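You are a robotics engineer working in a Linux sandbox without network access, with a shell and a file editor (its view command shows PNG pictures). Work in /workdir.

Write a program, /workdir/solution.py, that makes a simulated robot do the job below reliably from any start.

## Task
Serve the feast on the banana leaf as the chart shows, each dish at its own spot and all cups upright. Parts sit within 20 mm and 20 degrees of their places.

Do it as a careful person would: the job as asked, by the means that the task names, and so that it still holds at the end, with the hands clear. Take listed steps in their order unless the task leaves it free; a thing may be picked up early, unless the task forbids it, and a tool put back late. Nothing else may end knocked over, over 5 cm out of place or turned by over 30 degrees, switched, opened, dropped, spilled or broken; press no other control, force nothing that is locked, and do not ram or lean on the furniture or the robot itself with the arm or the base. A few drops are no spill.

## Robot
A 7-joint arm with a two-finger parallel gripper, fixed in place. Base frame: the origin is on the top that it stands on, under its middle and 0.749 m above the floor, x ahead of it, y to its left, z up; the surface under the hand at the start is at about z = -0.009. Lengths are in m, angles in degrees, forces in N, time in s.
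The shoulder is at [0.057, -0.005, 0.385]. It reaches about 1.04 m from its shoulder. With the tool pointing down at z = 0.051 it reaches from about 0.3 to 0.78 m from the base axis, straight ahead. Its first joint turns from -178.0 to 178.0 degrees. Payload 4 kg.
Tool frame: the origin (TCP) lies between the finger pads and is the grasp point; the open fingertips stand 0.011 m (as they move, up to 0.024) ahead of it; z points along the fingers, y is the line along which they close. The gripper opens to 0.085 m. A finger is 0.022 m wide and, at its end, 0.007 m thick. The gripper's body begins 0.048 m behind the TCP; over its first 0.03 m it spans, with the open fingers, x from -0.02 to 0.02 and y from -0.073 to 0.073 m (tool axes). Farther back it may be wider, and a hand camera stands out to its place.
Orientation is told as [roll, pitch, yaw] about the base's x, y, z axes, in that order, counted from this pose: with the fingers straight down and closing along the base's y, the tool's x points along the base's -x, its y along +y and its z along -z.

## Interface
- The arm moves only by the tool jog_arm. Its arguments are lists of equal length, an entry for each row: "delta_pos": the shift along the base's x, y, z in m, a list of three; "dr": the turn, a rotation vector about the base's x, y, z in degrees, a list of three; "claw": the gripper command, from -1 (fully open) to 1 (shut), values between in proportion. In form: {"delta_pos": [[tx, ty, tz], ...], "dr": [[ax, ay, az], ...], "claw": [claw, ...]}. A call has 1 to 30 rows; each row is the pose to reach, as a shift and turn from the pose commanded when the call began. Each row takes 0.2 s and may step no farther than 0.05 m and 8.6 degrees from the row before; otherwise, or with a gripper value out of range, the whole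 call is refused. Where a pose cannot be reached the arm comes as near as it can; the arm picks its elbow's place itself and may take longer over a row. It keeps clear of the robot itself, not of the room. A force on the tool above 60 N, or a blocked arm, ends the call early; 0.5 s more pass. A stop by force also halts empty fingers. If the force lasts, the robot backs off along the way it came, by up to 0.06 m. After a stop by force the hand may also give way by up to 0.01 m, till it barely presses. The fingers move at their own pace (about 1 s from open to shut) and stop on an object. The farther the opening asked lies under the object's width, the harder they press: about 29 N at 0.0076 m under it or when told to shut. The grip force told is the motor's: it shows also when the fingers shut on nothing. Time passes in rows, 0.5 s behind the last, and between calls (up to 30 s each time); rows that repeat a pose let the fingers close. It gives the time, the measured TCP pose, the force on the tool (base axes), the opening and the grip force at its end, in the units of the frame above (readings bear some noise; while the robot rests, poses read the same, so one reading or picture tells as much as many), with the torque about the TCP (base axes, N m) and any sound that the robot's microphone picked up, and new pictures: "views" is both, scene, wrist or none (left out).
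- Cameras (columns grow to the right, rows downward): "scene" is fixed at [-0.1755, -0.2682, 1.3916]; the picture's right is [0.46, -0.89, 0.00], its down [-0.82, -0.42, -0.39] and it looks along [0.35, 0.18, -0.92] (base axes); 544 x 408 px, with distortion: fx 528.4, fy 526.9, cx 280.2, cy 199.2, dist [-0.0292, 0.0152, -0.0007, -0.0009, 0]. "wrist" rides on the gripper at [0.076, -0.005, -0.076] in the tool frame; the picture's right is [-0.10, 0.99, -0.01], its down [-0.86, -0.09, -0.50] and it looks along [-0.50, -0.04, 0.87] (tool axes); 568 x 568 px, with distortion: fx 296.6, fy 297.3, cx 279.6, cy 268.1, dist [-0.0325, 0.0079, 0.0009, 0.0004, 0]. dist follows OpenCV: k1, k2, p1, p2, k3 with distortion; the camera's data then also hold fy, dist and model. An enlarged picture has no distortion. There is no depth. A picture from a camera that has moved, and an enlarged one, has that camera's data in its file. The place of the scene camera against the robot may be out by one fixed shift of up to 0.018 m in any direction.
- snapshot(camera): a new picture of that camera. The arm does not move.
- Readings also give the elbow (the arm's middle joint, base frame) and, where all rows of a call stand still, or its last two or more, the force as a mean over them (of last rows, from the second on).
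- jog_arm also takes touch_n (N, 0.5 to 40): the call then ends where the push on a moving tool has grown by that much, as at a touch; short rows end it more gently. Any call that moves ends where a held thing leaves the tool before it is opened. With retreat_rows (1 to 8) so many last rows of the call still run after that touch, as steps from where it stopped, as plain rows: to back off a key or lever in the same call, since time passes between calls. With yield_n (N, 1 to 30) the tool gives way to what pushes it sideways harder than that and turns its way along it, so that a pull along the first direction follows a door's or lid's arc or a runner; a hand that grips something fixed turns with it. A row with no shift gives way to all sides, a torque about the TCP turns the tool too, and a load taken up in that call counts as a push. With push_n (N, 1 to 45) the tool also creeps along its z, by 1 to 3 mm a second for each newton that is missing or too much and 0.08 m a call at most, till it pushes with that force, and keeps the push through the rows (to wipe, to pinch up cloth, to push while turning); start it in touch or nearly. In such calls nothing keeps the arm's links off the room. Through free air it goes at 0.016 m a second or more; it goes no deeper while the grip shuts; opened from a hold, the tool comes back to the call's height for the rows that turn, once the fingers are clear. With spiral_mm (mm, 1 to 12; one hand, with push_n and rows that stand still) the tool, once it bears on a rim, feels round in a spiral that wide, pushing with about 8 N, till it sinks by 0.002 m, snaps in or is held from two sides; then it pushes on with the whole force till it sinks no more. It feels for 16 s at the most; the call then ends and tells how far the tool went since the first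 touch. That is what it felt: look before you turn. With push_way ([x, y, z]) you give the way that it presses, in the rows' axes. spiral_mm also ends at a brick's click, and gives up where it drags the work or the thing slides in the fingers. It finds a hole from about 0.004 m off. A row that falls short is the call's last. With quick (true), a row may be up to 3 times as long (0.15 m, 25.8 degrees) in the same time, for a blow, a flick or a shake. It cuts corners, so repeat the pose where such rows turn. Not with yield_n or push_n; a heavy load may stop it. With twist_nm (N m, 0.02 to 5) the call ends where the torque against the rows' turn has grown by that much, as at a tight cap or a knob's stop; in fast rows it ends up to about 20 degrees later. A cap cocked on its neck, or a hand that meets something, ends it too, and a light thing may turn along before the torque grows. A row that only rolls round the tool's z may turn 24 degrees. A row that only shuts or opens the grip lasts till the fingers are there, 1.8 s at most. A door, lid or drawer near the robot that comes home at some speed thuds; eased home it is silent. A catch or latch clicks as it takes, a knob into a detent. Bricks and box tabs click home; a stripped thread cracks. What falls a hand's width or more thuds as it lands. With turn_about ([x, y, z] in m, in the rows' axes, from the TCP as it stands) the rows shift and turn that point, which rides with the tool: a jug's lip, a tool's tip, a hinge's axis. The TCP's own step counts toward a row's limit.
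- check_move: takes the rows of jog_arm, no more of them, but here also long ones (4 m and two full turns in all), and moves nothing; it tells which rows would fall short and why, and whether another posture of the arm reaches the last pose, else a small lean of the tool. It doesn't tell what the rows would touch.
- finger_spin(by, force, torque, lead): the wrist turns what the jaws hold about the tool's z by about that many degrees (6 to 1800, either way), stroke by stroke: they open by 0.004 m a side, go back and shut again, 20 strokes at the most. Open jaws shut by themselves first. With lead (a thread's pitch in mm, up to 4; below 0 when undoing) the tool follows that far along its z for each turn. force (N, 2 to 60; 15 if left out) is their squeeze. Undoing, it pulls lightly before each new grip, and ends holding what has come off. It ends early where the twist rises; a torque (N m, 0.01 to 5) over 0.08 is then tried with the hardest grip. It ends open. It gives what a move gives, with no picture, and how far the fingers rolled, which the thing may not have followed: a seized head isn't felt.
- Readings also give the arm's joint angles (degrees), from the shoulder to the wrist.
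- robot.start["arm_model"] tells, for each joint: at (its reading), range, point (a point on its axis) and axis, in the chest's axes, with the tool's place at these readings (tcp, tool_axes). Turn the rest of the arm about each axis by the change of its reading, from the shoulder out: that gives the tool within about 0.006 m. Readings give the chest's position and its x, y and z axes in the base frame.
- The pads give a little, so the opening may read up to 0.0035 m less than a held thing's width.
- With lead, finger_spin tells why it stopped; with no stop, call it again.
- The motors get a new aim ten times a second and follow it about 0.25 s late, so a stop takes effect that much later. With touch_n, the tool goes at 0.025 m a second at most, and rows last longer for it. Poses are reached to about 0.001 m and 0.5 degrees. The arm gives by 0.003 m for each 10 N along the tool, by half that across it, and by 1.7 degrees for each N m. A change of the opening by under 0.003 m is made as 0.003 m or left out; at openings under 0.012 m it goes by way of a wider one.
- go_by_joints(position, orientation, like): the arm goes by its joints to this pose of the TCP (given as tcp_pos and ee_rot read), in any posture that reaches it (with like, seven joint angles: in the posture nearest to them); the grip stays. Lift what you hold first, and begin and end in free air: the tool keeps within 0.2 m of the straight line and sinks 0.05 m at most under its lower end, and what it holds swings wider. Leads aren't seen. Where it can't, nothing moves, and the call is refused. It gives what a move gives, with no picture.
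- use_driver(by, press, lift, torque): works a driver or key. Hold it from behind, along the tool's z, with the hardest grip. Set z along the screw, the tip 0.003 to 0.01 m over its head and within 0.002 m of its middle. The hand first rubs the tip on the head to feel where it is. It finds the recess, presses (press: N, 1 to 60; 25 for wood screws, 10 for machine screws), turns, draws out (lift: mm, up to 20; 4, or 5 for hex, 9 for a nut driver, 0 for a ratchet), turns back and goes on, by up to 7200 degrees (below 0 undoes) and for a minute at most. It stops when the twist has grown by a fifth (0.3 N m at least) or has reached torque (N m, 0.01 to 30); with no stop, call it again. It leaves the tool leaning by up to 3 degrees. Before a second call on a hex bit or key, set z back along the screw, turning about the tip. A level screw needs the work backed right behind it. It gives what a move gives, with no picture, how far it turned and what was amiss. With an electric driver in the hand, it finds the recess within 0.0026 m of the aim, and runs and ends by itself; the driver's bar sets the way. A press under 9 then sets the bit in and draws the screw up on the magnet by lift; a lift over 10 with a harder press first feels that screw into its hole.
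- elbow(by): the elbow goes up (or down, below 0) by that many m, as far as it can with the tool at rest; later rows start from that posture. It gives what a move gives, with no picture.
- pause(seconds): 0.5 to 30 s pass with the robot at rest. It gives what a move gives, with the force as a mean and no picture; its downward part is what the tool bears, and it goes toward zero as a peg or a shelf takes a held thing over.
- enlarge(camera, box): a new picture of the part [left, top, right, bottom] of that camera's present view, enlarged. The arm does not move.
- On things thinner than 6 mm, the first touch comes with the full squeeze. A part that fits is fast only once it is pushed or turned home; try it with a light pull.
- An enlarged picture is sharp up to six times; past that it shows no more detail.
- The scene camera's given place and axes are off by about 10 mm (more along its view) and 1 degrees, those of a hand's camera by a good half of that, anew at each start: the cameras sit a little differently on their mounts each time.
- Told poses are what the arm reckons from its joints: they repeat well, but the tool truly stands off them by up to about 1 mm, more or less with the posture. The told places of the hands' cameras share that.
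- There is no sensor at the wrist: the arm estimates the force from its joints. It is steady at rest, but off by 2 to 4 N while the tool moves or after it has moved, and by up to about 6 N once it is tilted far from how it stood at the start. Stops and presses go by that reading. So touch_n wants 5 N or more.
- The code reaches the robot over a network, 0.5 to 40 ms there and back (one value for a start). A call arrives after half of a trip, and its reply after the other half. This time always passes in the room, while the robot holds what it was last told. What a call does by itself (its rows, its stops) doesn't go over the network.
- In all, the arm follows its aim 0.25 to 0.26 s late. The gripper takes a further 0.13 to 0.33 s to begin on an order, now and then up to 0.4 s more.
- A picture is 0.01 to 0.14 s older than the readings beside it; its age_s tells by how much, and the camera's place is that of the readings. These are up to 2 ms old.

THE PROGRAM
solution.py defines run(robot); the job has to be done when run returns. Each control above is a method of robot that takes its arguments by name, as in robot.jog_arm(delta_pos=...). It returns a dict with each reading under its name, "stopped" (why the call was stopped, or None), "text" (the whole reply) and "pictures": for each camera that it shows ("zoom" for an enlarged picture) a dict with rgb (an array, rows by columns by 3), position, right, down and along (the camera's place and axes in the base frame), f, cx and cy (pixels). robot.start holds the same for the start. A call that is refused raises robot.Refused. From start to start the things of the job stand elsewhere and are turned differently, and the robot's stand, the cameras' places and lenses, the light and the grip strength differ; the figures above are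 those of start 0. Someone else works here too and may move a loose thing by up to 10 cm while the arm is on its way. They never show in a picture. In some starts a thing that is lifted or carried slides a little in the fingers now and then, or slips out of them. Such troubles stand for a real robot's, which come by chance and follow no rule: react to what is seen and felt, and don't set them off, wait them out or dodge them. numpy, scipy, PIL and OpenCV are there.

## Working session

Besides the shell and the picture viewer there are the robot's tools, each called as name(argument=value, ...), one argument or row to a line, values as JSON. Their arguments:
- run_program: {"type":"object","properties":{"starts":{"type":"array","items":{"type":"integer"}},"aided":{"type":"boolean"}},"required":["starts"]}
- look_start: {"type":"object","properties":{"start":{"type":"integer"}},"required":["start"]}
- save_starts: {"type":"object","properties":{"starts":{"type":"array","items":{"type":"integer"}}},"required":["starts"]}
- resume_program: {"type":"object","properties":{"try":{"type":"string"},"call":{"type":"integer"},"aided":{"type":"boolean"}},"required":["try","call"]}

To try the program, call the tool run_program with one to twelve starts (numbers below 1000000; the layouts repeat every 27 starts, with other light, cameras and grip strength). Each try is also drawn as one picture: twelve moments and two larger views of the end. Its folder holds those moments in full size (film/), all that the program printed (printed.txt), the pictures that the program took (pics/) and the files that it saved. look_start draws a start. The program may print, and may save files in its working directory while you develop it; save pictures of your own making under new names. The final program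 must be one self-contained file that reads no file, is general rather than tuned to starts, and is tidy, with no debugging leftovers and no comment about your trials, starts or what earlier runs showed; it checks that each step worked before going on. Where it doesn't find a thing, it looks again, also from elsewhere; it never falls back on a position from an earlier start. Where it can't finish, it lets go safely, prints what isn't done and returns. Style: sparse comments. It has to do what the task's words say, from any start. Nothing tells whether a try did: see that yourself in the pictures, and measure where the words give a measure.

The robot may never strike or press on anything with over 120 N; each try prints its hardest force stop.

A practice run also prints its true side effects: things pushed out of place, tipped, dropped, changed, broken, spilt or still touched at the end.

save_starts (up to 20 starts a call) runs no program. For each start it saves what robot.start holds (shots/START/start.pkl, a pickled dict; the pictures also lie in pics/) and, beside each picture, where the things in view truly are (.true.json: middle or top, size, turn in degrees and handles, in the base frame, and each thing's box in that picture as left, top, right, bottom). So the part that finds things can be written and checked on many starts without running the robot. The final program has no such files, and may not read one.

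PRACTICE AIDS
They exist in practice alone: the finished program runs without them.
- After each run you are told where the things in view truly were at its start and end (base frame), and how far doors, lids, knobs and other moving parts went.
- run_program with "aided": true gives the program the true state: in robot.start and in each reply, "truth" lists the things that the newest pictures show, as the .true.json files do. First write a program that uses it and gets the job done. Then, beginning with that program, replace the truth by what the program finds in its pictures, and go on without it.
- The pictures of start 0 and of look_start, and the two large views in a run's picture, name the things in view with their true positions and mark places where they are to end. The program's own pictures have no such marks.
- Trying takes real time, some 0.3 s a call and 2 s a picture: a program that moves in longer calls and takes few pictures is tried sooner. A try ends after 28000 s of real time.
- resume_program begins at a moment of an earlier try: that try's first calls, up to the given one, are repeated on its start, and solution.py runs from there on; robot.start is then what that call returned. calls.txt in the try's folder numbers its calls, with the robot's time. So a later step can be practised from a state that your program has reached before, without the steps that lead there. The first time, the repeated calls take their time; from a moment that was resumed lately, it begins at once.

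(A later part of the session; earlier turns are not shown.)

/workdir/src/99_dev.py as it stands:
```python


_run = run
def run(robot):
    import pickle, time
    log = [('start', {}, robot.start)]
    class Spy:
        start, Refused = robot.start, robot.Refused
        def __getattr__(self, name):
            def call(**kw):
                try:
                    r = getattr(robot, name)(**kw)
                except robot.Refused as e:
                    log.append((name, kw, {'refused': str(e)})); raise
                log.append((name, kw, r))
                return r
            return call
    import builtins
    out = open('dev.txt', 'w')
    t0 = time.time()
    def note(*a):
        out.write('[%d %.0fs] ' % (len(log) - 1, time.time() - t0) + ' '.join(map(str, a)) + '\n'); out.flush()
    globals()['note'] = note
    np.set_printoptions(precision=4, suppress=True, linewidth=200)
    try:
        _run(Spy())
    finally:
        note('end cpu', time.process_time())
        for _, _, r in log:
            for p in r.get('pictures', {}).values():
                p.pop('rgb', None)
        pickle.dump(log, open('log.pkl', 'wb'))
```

```bash
cd /workdir && wc -l src/*.py && cat build.sh && cat src/00_head.py src/10_geometry.py
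```

```text
   23 src/00_head.py
  183 src/10_geometry.py
  176 src/20_camera.py
  235 src/30_room.py
  372 src/40_dishes.py
  149 src/50_arm.py
   99 src/60_travel.py
   48 src/70_task.py
   32 src/99_dev.py
 1317 total
#!/bin/bash
# build.sh [final]
cd /workdir
if [ "$1" = final ]; then cat src/[0-8]*.py | grep -v '# DEV' > solution.py; else cat src/[0-8]*.py $EXTRA src/99_dev.py > solution.py; fi
python3 -m py_compile solution.py && wc -l solution.py
"""Serve the banana leaf feast as its chart shows."""
from dataclasses import dataclass, field, replace
from functools import cached_property
from itertools import combinations, product

import cv2
import numpy as np
from scipy.optimize import least_squares, linear_sum_assignment
from scipy.spatial.transform import Rotation

X, Y, Z = np.eye(3)
PIVOT = np.array([0.06, 0.0, 0.0])  # foot of the arm's first axis
DOWN = np.diag([1.0, -1.0, -1.0])  # fingers down, camera toward +x
TOLD_ZERO = np.diag([-1.0, 1.0, -1.0])
FULL_OPEN = 0.085
HIGH = 0.38
LEAF_LENGTH, LEAF_THICK, BOARD_THICK = 0.43, 0.002, 0.012


class Trouble(Exception):
    """A step did not work."""


# ---------------------------------------------------------------- geometry

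def norm(v):
    return np.linalg.norm(v, axis=-1)


def unit(v):
    return v / np.maximum(norm(v), 1e-12)[..., None]


def dot(a, b):
    return np.sum(a * b, axis=-1)


def heading(angle):
    return np.stack([np.cos(angle), np.sin(angle), np.zeros_like(angle)], -1)


def bearing(v):
    return np.arctan2(v[..., 1], v[..., 0])


def turn(vector):
    vector = np.array(vector, float)
    return Rotation.from_rotvec(vector.reshape(-1, 3)).as_matrix().reshape(vector.shape + (3,))


def turn_vector(matrix):
    flat = np.array(matrix).reshape(-1, 3, 3)
    return Rotation.from_matrix(flat).as_rotvec().reshape(matrix.shape[:-1])


def about(axis, angle):
    return turn(np.asarray(angle)[..., None] * axis)


def pose(place, axes=np.eye(3)):
    place = np.asarray(place)
    out = np.zeros(np.broadcast_shapes(place.shape[:-1], axes.shape[:-2]) + (4, 4))
    out[..., :3, :3], out[..., :3, 3], out[..., 3, 3] = axes, place, 1
    return out


def pos(frame):
    return frame[..., :3, 3]


def rot(frame):
    return frame[..., :3, :3]


def shifted(frame, by):
    return pose(pos(frame) + by, rot(frame))


def at_height(frame, z):
    return shifted(frame, (z - pos(frame)[..., 2])[..., None] * Z)


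def backed(frame, by):
    return shifted(frame, -by * frame[..., :3, 2])


def apply(frame, points):
    return points @ rot(frame).swapaxes(-1, -2) + pos(frame)[..., None, :]


def gap_between(a, b):
    return norm(pos(b) - pos(a)), norm(turn_vector(rot(b) @ rot(a).swapaxes(-1, -2)))


def fractions(distance, angle, step):
    count = int(max(np.max(distance) / step, np.max(angle) / np.radians(7.5))) + 1
    return np.arange(1, count + 1)[:, None] / count


def line(a, b, step=0.04):
    """Poses on the straight way from a to b; a and b may be stacks."""
    part = fractions(*gap_between(a, b), step)
    spin = turn_vector(rot(b) @ rot(a).swapaxes(-1, -2))[..., None, :]
    return pose(pos(a)[..., None, :] + part * (pos(b) - pos(a))[..., None, :],
                turn(part * spin) @ rot(a)[..., None, :, :])


def lean_to(way):
    """Rotation vector that takes straight down to the given way."""
    return unit(np.cross(-Z, way)) * np.arccos(np.clip(-way[..., 2:], -1, 1))


def to_polar(frame):
    """Bearing, radius and height about the first axis; lean (two numbers); wrist roll."""
    out = pos(frame) - PIVOT
    local = about(Z, -bearing(out)) @ rot(frame)
    lean = lean_to(local[..., 2])
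    roll = bearing((turn(-lean) @ local)[..., 0])
    return np.stack([bearing(out), norm(out[..., :2]), out[..., 2],
                     lean[..., 0], lean[..., 1], roll], -1)


def from_polar(polar):
    angle, radius, z, lean_x, lean_y, roll = np.moveaxis(np.asarray(polar, float), -1, 0)
    lean = turn(np.stack([lean_x, lean_y, 0 * z], -1))
    return pose(PIVOT + radius[..., None] * heading(angle) + z[..., None] * Z,
                about(Z, angle) @ lean @ about(Z, roll) @ DOWN)


def arc(a, b, step=0.04, tuck=0.0):
    """Poses on a swing round the base that never rolls the wrist through its end stop."""
    first, last = to_polar(a)[..., None, :], to_polar(b)[..., None, :]

    def along(part):
        polar = first + part * (last - first)
        polar[..., 1] += tuck * np.sin(np.pi * part[:, 0]) * (0.33 - polar[..., 1])
        return from_polar(polar)

    rough = along(np.linspace(0, 1, 9)[:, None])
    distance, angle = gap_between(rough[..., :-1, :, :], rough[..., 1:, :, :])
    return along(fractions(8 * distance, 8 * angle, step))


def joined(*legs):
    stack = np.broadcast_shapes(*(leg.shape[:-3] for leg in legs))
    return np.concatenate([np.broadcast_to(leg, stack + leg.shape[-3:]) for leg in legs], -3)


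def outside(*excesses):
    """Signed distance to a box or cylinder, from the excess over each of its bounds."""
    excess = np.stack(np.broadcast_arrays(*excesses))
    return np.sqrt(np.sum(np.maximum(excess, 0) ** 2, 0)) + np.minimum(excess.max(0), 0)


# ---------------------------------------------------------------- the robot's shape

def tip_ahead(opening):
    """How far the fingertips stand ahead of the TCP."""
    return np.sqrt(0.0575 ** 2 - (opening / 2 - 0.0057) ** 2) - 0.033


def hand_parts(opening):
    """The hand as tapered blocks, each given by its eight corners in tool axes."""
    pad, tip = opening / 2, tip_ahead(opening)
    finger = [(tip, -0.011, 0.011, pad, pad + 0.007),
              (tip - 0.006, -0.011, 0.011, pad, pad + 0.013),
              (tip - 0.037, -0.011, 0.011, pad, pad + 0.014),
              (tip - 0.044, -0.02, 0.02, pad, pad + 0.031),
              (-0.072, -0.02, 0.02, 0.35 * pad, 0.065 + 0.2 * pad),
              (-0.1, -0.02, 0.02, 0.0, 0.072)]
    other = [(z, x0, x1, -y0, -y1) for z, x0, x1, y0, y1 in finger]
    palm = [(-0.06, -0.03, 0.03, -0.02, 0.02), (-0.085, -0.038, 0.038, -0.04, 0.04)]
    plug = [(z, -0.057, -0.03, -0.022, 0.022) for z in (-0.08, -0.125)]
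    camera = [(z, 0.06, 0.1, -0.02, 0.02) for z in (-0.068, -0.115)]
    collar = [(z, -0.04, 0.073, -0.048, 0.048) for z in (-0.13, -0.165)]
    return [np.array([(x, y, z) for z, x0, x1, y0, y1 in ends for x in (x0, x1) for y in (y0, y1)])
            for part in (finger, other, palm, plug, camera, collar) for ends in zip(part, part[1:])]


def hand_points(opening, spacing):
    """Points on the hand's surface; the spacing grows with the distance from the tips."""
    points = []
    for corners in hand_parts(opening):
        block = corners.reshape(2, 2, 2, 3)
        step = spacing * (1 + 25 * (tip_ahead(opening) - corners[0, 2]))
        counts = [int(np.ceil(norm(np.diff(block, axis=k)).max() / step)) + 1 for k in range(3)]
        blend = [np.linspace([1, 0], [0, 1], count) for count in counts]
        shell = np.ones(counts, bool)
        shell[1:-1, 1:-1, 1:-1] = False
        points.append(np.einsum('ai,bj,ck,ijkn->abcn', *blend, block)[shell])
    return np.unique(np.vstack(points).round(4), axis=0)


def post_clearance(points):
    return norm(points[..., :2] - (-0.057, 0.17)) - 0.03


def body_clearance(points):
    """Distance to the robot's own plate, pedestal, column and camera post."""
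    x, y, z = np.moveaxis(points, -1, 0)
    return np.min([outside(abs(x - 0.015) - 0.106, abs(y - 0.0425) - 0.173, abs(z - 0.085) - 0.017),
                   outside(np.hypot(x, y) - 0.105, z - 0.08),
                   outside(np.hypot(x - PIVOT[0], y) - 0.05, z - 0.44),
                   post_clearance(points)], 0)
```

```bash
cd /workdir && cat src/20_camera.py src/30_room.py
```

```text
# ---------------------------------------------------------------- pictures

def lookup(image, pixels):
    flat = np.ascontiguousarray(pixels, np.float32).reshape(-1, 2)
    rows = np.pad(flat, ((0, 512 - len(flat) % 512), (0, 0))).reshape(-1, 512, 2)
    values = cv2.remap(image, rows, None, cv2.INTER_LINEAR, borderMode=cv2.BORDER_REPLICATE)
    return values.reshape((-1,) + image.shape[2:])[:len(flat)].reshape(pixels.shape[:-1] + image.shape[2:])


def disc(radius):
    return cv2.getStructuringElement(cv2.MORPH_ELLIPSE, (2 * radius + 1,) * 2)


def greenness(tone):
    return tone[..., 1] - np.maximum(tone[..., 0], tone[..., 2])


def is_green(tone):
    return greenness(tone) > 0.2


def told_tool(reading):
    return pose(reading['tcp_pos'], Rotation.from_euler('xyz', reading['ee_rot'], True).as_matrix() @ TOLD_ZERO)


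def edge_field(tone):
    """Edge directions as vectors of twice their angle; sharp edges give about 1 at any contrast."""
    dx, dy = (cv2.Sobel(tone, cv2.CV_32F, *order, scale=1 / 8) for order in ((1, 0), (0, 1)))
    dx, dy = (d - 0.4 * d.mean(-1, keepdims=True) for d in (dx, dy))
    xx, yy, xy = dot(dx, dx), dot(dy, dy), dot(dx, dy)
    level = 2 * cv2.GaussianBlur(xx + yy, (0, 0), 2.5) + 10 * np.median((xx + yy)[::4, ::4]) + 3e-4
    return np.stack([xx - yy, 2 * xy], -1) / level[..., None]


class View:
    """A picture of the hand's camera, with the place from which it was taken."""

    def __init__(self, reading, calibration):
        picture = reading['pictures']['wrist']
        self.rgb = picture['rgb']
        self.focal = np.array([picture['f'], picture.get('fy', picture['f'])])
        self.middle = np.array([picture['cx'], picture['cy']]) - 0.5
        self.lens = np.array(picture.get('dist', np.zeros(5)), float)
        axes = np.c_[picture['right'], picture['down'], picture['along']]
        self.told = pose(picture['position'], turn(turn_vector(axes)))
        self.angles = np.radians(reading['joint angles'])
        self.frame = calibration.cameras([self])[0]
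        self.tool = calibration.error(self.angles) @ told_tool(reading)
        self.clear = np.pad(np.ones(np.subtract(self.rgb.shape[:2], 6), np.float32), 3)
        for corners in hand_parts(reading['gripper_width']):
            if corners[0, 2] > -0.065:
                self.cover(apply(self.tool, corners), 6 if calibration.values.any() else 18)

    @cached_property
    def tone(self):
        """Logarithm of the colours, so that differences do not depend on the light."""
        return np.log(cv2.GaussianBlur(self.rgb.astype(np.float32), (0, 0), 0.6) + 12)

    @cached_property
    def edges(self):
        return edge_field(self.tone) * self.clear[..., None]

    @property
    def eye(self):
        return pos(self.frame)

    def cover(self, points, margin):
        hull = cv2.convexHull(self.project(points).round().astype(np.int32))
        cv2.fillConvexPoly(self.clear, hull, 0)
        cv2.polylines(self.clear, [hull], True, 0, 2 * margin)

    def project(self, points):
        local = (points - self.eye) @ rot(self.frame)
        depth = np.maximum(local[..., 2], 0.05 * norm(local))
        x, y = local[..., 0] / depth, local[..., 1] / depth
        k1, k2, p1, p2, k3 = self.lens
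        r2 = np.minimum(x * x + y * y, 3)
        gain = 1 + r2 * (k1 + r2 * (k2 + r2 * k3)) + 2 * p1 * y + 2 * p2 * x
        return np.stack([x * gain + p2 * r2, y * gain + p1 * r2], -1) * self.focal + self.middle

    def local_rays(self, pixels):
        bent = ((pixels - self.middle) / self.focal).reshape(-1, 1, 2)
        flat = cv2.undistortPoints(bent, np.eye(3), self.lens)[:, 0]
        return unit(np.c_[flat, np.ones(len(flat))])

    def sees(self, points):
        return lookup(self.clear, self.project(points)) > 0.99

    def sample(self, points):
        """The tone at these points, and whether they are in sight."""
        pixels = self.project(points)
        return lookup(self.tone, pixels), lookup(self.clear, pixels) > 0.99

    @cached_property
    def features(self):
        """Rays and descriptors of key points, and whether each lies amid green."""
        sift = cv2.SIFT_create(900, contrastThreshold=0.02, enable_precise_upscale=True)
        keys, codes = sift.detectAndCompute(cv2.cvtColor(self.rgb, cv2.COLOR_RGB2GRAY),
                                            self.clear.astype(np.uint8))
        if len(keys) < 2:
            return None
        pixels = np.array([key.pt for key in keys])
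        green = cv2.blur(is_green(self.tone).astype(np.float32), (61, 61))
        return self.local_rays(pixels), codes, lookup(green, pixels) > 0.25


class Matches:
    """Key points that were found again in a second view."""

    def __init__(self, views):
        rows = []
        usable = [(k, view.features) for k, view in enumerate(views) if view.features]
        for (i, (rays_i, codes_i, green)), (j, (rays_j, codes_j, _)) in combinations(usable, 2):
            if norm(views[i].eye - views[j].eye) > 0.05:
                rows += [(i, j, green[a.queryIdx], *rays_i[a.queryIdx], *rays_j[a.trainIdx])
                         for a, b in cv2.BFMatcher().knnMatch(codes_i, codes_j, k=2)
                         if a.distance < 0.78 * b.distance]
        self.rows = np.reshape(rows, (-1, 9))
        self.rows = self.rows[abs(self.misses(np.array([view.frame for view in views]))) < 0.04]

    def rays(self, cameras):
        for side in range(2):
            frames = cameras[self.rows[:, side].astype(int)]
            yield pos(frames), dot(rot(frames), self.rows[:, None, 3 + 3 * side:6 + 3 * side])

    def misses(self, cameras):
        """The angles by which paired rays fail to meet."""
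        (eye_a, a), (eye_b, b) = self.rays(cameras)
        base = eye_b - eye_a
        return dot(np.cross(a, b), base) / np.hypot(norm(np.cross(base, a)), norm(np.cross(base, b)))

    def green_points(self, cameras):
        """Where the rays of the key points that lie amid green meet."""
        (eye_a, a), (eye_b, b) = self.rays(cameras)
        normal = np.cross(a, b)
        depth = dot(np.cross(eye_b - eye_a, b), normal) / np.maximum(dot(normal, normal), 1e-9)
        good = (abs(self.misses(cameras)) < 0.003) & (norm(normal) > 0.15) & (depth > 0.1) & (depth < 1.2)
        return (eye_a + a * depth[:, None])[good & (self.rows[:, 2] > 0)]


class Calibration:
    """Corrections to the camera's told seat on the hand and to the told joint angles."""

    SPREAD = np.repeat([0.007, 0.01, 0.0015], [3, 3, 7])

    def __init__(self, kinematics):
        self.kinematics = kinematics
        self.values = np.zeros(13)

    def error(self, angles):
        """What takes told poses of the hand to true ones, in these postures."""
        told, true = (self.kinematics.forward(angles.reshape(-1, 7) + by)[0] for by in (0, self.values[6:]))
        return (true @ np.linalg.inv(told)).reshape(angles.shape[:-1] + (4, 4))

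    def cameras(self, views):
        return (self.error(np.array([view.angles for view in views])) @ np.array([view.told for view in views])
                @ pose(self.values[:3], turn(self.values[3:6])))

    def adjust(self, views):
        """Make the rays of the views meet; give the points amid green where they do."""
        def misfit(x, tolerance):
            self.values = x * self.SPREAD
            misses = matches.misses(self.cameras(views)) / tolerance
            return np.r_[0.5 * np.sign(misses) * np.sqrt(np.log1p(misses ** 2)), x]

        matches = Matches(views)
        x = np.zeros(13)
        for tolerance in (0.008, 0.003, 0.0012):
            x = least_squares(misfit, x, args=(tolerance,), diff_step=1e-5, ftol=1e-5).x
        self.values = x * self.SPREAD
        cameras = self.cameras(views)
        for view, frame in zip(views, cameras):
            view.frame = frame
        return matches.green_points(cameras)


# ---------------------------------------------------------------- chart, leaf and board

class Sheet:
    """A grid of points in the x-y plane of a frame, on which pictures are laid."""

    def __init__(self, frame, low, high, step):
        self.frame, self.low, self.step = frame, np.array(low), step
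        x, y = np.meshgrid(np.arange(low[0], high[0], step), np.arange(low[1], high[1], step))
        self.points = apply(frame, np.stack([x, y, 0 * x], -1))

    def local(self, cells):
        flat = self.low + self.step * np.asarray(cells, float)
        return np.concatenate([flat, 0 * flat[..., :1]], -1)

    def vote(self, views, test):
        """Where most of the views that see a point pass the test on its tone."""
        total = 0
        for view in views:
            tone, seen = view.sample(self.points)
            total = total + np.where(test(tone), 1, -1) * seen
        return total > 0

    def blend(self, views):
        """One picture of the sheet, mostly from the views that show each point sharpest."""
        total, weights = 0, 1e-12
        for view in views:
            tone, seen = view.sample(self.points)
            sight = view.eye - self.points
            weight = (seen * np.maximum(sight @ self.frame[:3, 2], 0) / dot(sight, sight))[..., None] ** 6
            total, weights = total + weight * tone, weights + weight
        return (total / weights).astype(np.float32)


def blobs(mask):
    found = cv2.findContours(mask.astype(np.uint8), cv2.RETR_EXTERNAL, cv2.CHAIN_APPROX_NONE)[0]
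    return sorted(found, key=cv2.contourArea, reverse=True)


def solid(mask, close, trim):
    """The blobs of a mask once gaps are closed, holes filled and thin parts cut off."""
    mask = cv2.morphologyEx(mask.astype(np.uint8), cv2.MORPH_CLOSE, disc(close))
    return blobs(cv2.morphologyEx(cv2.fillPoly(mask, blobs(mask), 1), cv2.MORPH_OPEN, disc(trim)))


def filled(blob, like):
    return cv2.fillPoly(np.zeros(like.shape[:2], np.uint8), [blob], 1)


def round_hull(flat, count, carried):
    """Evenly spaced points round the hull of flat points: what they carry, and outward normals."""
    order = cv2.convexHull(flat.astype(np.float32), returnPoints=False)[:, 0]
    order = np.r_[order, order[0]]
    sides = np.diff(flat[order], axis=0)
    run = np.r_[0, np.cumsum(norm(sides))]
    stations = np.linspace(0, run[-1], 2 * count + 1)
    values = np.stack([np.interp(stations, run, column) for column in np.c_[flat, carried][order].T], -1)
    along = unit(np.diff(values[::2, :2], axis=0))
    return values[1::2, 2:], along[:, ::-1] * (1, -1)


def chart_plane(points):
    """A frame on the leaning plane that holds most points: x to the right, y up the slope."""
    points = points[(points[:, 2] > 0.04) & (points[:, 2] < 0.35)]
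    if len(points) < 15:
        raise Trouble('the chart is not in sight')
    a, b, c = points[np.random.default_rng(0).integers(len(points), size=(3, 400))]
    normals = unit(np.cross(b - a, c - a))
    near = abs(dot(points - a[:, None], normals[:, None])) < 0.005
    leaning = (abs(normals[:, 2]) < 0.9) & (abs(normals[:, 2]) > 0.1)
    points = points[near[np.argmax(near.sum(1) * leaning)]]
    if len(points) < 15:
        raise Trouble('the chart is not in sight')
    middle = points.mean(0)
    normal = np.linalg.svd(points - middle, full_matrices=False)[2][2]
    normal *= np.sign(normal[2])
    right = unit(np.cross(Z, normal))
    up = np.cross(normal, right)
    return pose(middle - up * middle[2] / up[2], np.c_[right, up, normal])


class Chart:
    """Where the chart stands, and what is drawn on it."""

    def __init__(self, views, points):
        self.frame = chart_plane(points)
        sheet = Sheet(self.frame, (-0.4, 0.015), (0.4, 0.36), 0.002)
        green = solid(sheet.vote(views, is_green), 3, 3)
        if not green or cv2.contourArea(green[0]) * sheet.step ** 2 < 0.02:
            raise Trouble('the chart is not in sight')
        drawn = sheet.local(green[0][:, 0])
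        self.low, self.high = drawn.min(0), drawn.max(0)
        self.middle = apply(self.frame, (self.low + self.high) / 2)[0]
        self.right = self.frame[:3, 0]
        self.back = np.cross(Z, self.right)

    def behind_foot(self, points):
        return (points - pos(self.frame)) @ self.back

    def clearance(self, points):
        half = max((self.high[0] - self.low[0]) / 2, 0.17) + 0.011
        return outside((points - pos(self.frame)) @ self.frame[:3, 2],
                       abs((points - self.middle) @ self.right) - half, points[..., 2] - 0.285)

    def leaf_guess(self, views):
        """The middle and length of the green patch that lies before the chart."""
        sheet = Sheet(pose(0.007 * Z), (-0.3, -0.9), (1.0, 0.9), 0.003)
        green = solid(sheet.vote(views, is_green) & (self.behind_foot(sheet.points) < 0), 3, 10)
        if not green or cv2.contourArea(green[0]) * sheet.step ** 2 < 0.03:
            raise Trouble('the leaf is not in sight')
        axes = np.c_[self.right, self.back, Z]
        patch = apply(sheet.frame, sheet.local(green[0][:, 0])) @ axes
        return axes @ (patch.min(0) + patch.max(0)) / 2, np.ptp(patch[:, 0])

    def read(self, views):
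        """The paper's tone, the drawn leaf's outline and the icons, scaled to a leaf of usual length."""
        sheet = Sheet(self.frame, self.low - 0.01, self.high + 0.01, 0.0008)
        tone = sheet.blend(views)
        hull = cv2.convexHull(solid(is_green(tone), 6, 3)[0])
        leaf = filled(hull, tone)
        white = np.median(tone[cv2.dilate(leaf, disc(3)) == 0], 0)
        tone -= white
        middle = (hull.min(0) + hull.max(0)) / 2
        step = LEAF_LENGTH / np.ptp(hull[..., 0])
        green = greenness(tone)
        icons = []
        for blob in solid((green < 0.6 * np.median(green[leaf > 0])) * cv2.erode(leaf, disc(4)), 0, 4):
            mask = filled(blob, tone)
            cells = (np.argwhere(mask)[:, ::-1] - middle) * step
            core = cv2.erode(mask, disc(5)) > 0
            if core.any():
                icons.append(Icon(pose(np.r_[cells.mean(0), 0], about(Z, pointing(cells))),
                                  step * np.sqrt(len(cells) / np.pi), np.linalg.cond(cells - cells.mean(0)),
                                  np.median(tone[core], 0)))
        return white, (hull[:, 0] - middle) * step, icons


@dataclass
class Icon:
    frame: np.ndarray
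    radius: float
    slimness: float
    tone: np.ndarray


def pointing(cells):
    """The way of a long patch that has its bulge on the right, or of a square patch's sides."""
    spots = (cells - cells.mean(0)) @ (1, 1j)
    stretch = np.mean(spots ** 2)
    if abs(stretch) < 0.4 * np.mean(abs(spots) ** 2):
        return np.angle(-np.mean(spots ** 4)) / 4
    angle = np.angle(stretch) / 2
    spots = spots * np.exp(-1j * angle)
    return angle + np.pi * (np.mean(spots.real ** 2 * spots.imag) < 0)


def fit_leaf(views, outline, middle, angle, scale):
    """Lay the drawn outline on the real leaf's edge; give the leaf's frame and scale."""
    def placed(x):
        return x[:3] + x[4] * points @ about(Z, x[3]).T

    def misfit(x):
        edge = eyes + rays * ((x[2] - eyes[:, 2]) / rays[:, 2])[:, None]
        return dot(edge - placed(x)[which], outward[which]) / 0.001

    points, normals = (np.pad(part, ((0, 0), (0, 1))) for part in round_hull(outline, 120, outline))
    x = np.r_[middle, angle, scale]
    for reach in (0.03, 0.015, 0.008, 0.006):
        outward, offsets, found = normals @ about(Z, x[3]).T, np.linspace(-reach, reach, 41), []
        probes = placed(x)[:, None] + offsets[:, None] * outward[:, None]
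        for view in views:
            tone, seen = view.sample(probes)
            drop = greenness(tone)[:, :-6] - greenness(tone)[:, 6:]
            found += [(k, view.eye, probes[k, drop[k].argmax() + 3] - view.eye)
                      for k in np.flatnonzero(seen.all(1) & is_green(tone[:, 0]) & (drop.max(1) > 0.1))]
        if len(found) < 60:
            raise Trouble('the edge of the leaf is not in sight')
        which, eyes, rays = map(np.array, zip(*found))
        x = least_squares(misfit, x, loss='cauchy', f_scale=reach / 0.006).x
    return pose(x[:3], about(Z, x[3])), x[4]


class Room:
    """The fixed things round the work, as far as they are known."""

    def __init__(self):
        self.chart = self.leaf = None

    def measure(self, views, outline):
        """Find the leaf, and the board's edges where the wood's warm colour ends."""
        middle, length = self.chart.leaf_guess(views)
        self.leaf, self.scale = fit_leaf(views, outline, middle, bearing(self.chart.right), length / LEAF_LENGTH)
        self.level = pos(self.leaf)[2]
        self.outline = (outline * self.scale).astype(np.float32)
        self.board = []
        for angle, first, span in ((np.pi, 0.25, 0.13), (0, 0.25, 0.13), (-np.pi / 2, 0.14, 0.4)):
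            sheet = Sheet(self.leaf @ pose(-LEAF_THICK * Z, about(Z, angle)),
                          (first, -span), (first + 0.3, span), 0.002)
            warmth = np.median(sheet.blend(views) @ (1, 0, -1), 0)
            self.board.append(first + sheet.step * (np.argmax(warmth[:-2] - warmth[2:]) + 1))

    def on_leaf(self, points):
        return (points - pos(self.leaf)) @ rot(self.leaf)

    def off_board(self, points):
        """How far the points lie out beyond the board's edge."""
        u, v, _ = np.moveaxis(self.on_leaf(points), -1, 0)
        left, right, near = self.board
        return outside(-u - left, u - right, -v - near)

    def ground(self, point):
        if cv2.pointPolygonTest(self.outline, self.on_leaf(point)[:2].tolist(), False) > 0:
            return self.level
        return self.level - LEAF_THICK - BOARD_THICK * (self.off_board(point) > 0)

    def ground_clearance(self, points):
        over = points[..., 2] - self.level
        return np.minimum(outside(over, self.off_board(points)), over + LEAF_THICK + BOARD_THICK)

    def clearance(self, points):
        """Distance to the chart and to the wall behind it."""
        if not self.chart:
            return points[..., 2] - 0.1
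        return np.minimum(self.chart.clearance(points), 0.17 - self.chart.behind_foot(points))

    def stray(self, points):
        """How far the points are out beyond the ends of the work, where a wall may stand."""
        if not self.chart:
            return 0 * points[..., 0]
        return np.maximum(0, abs((points - self.chart.middle) @ self.chart.right) - 0.52)

    def hides(self, eye, points):
        ray = points + np.linspace(0, 0.9, 25)[:, None, None] ** 1.5 * (eye - points)
        return np.minimum(self.chart.clearance(ray), body_clearance(ray)).min(0) < 0
```

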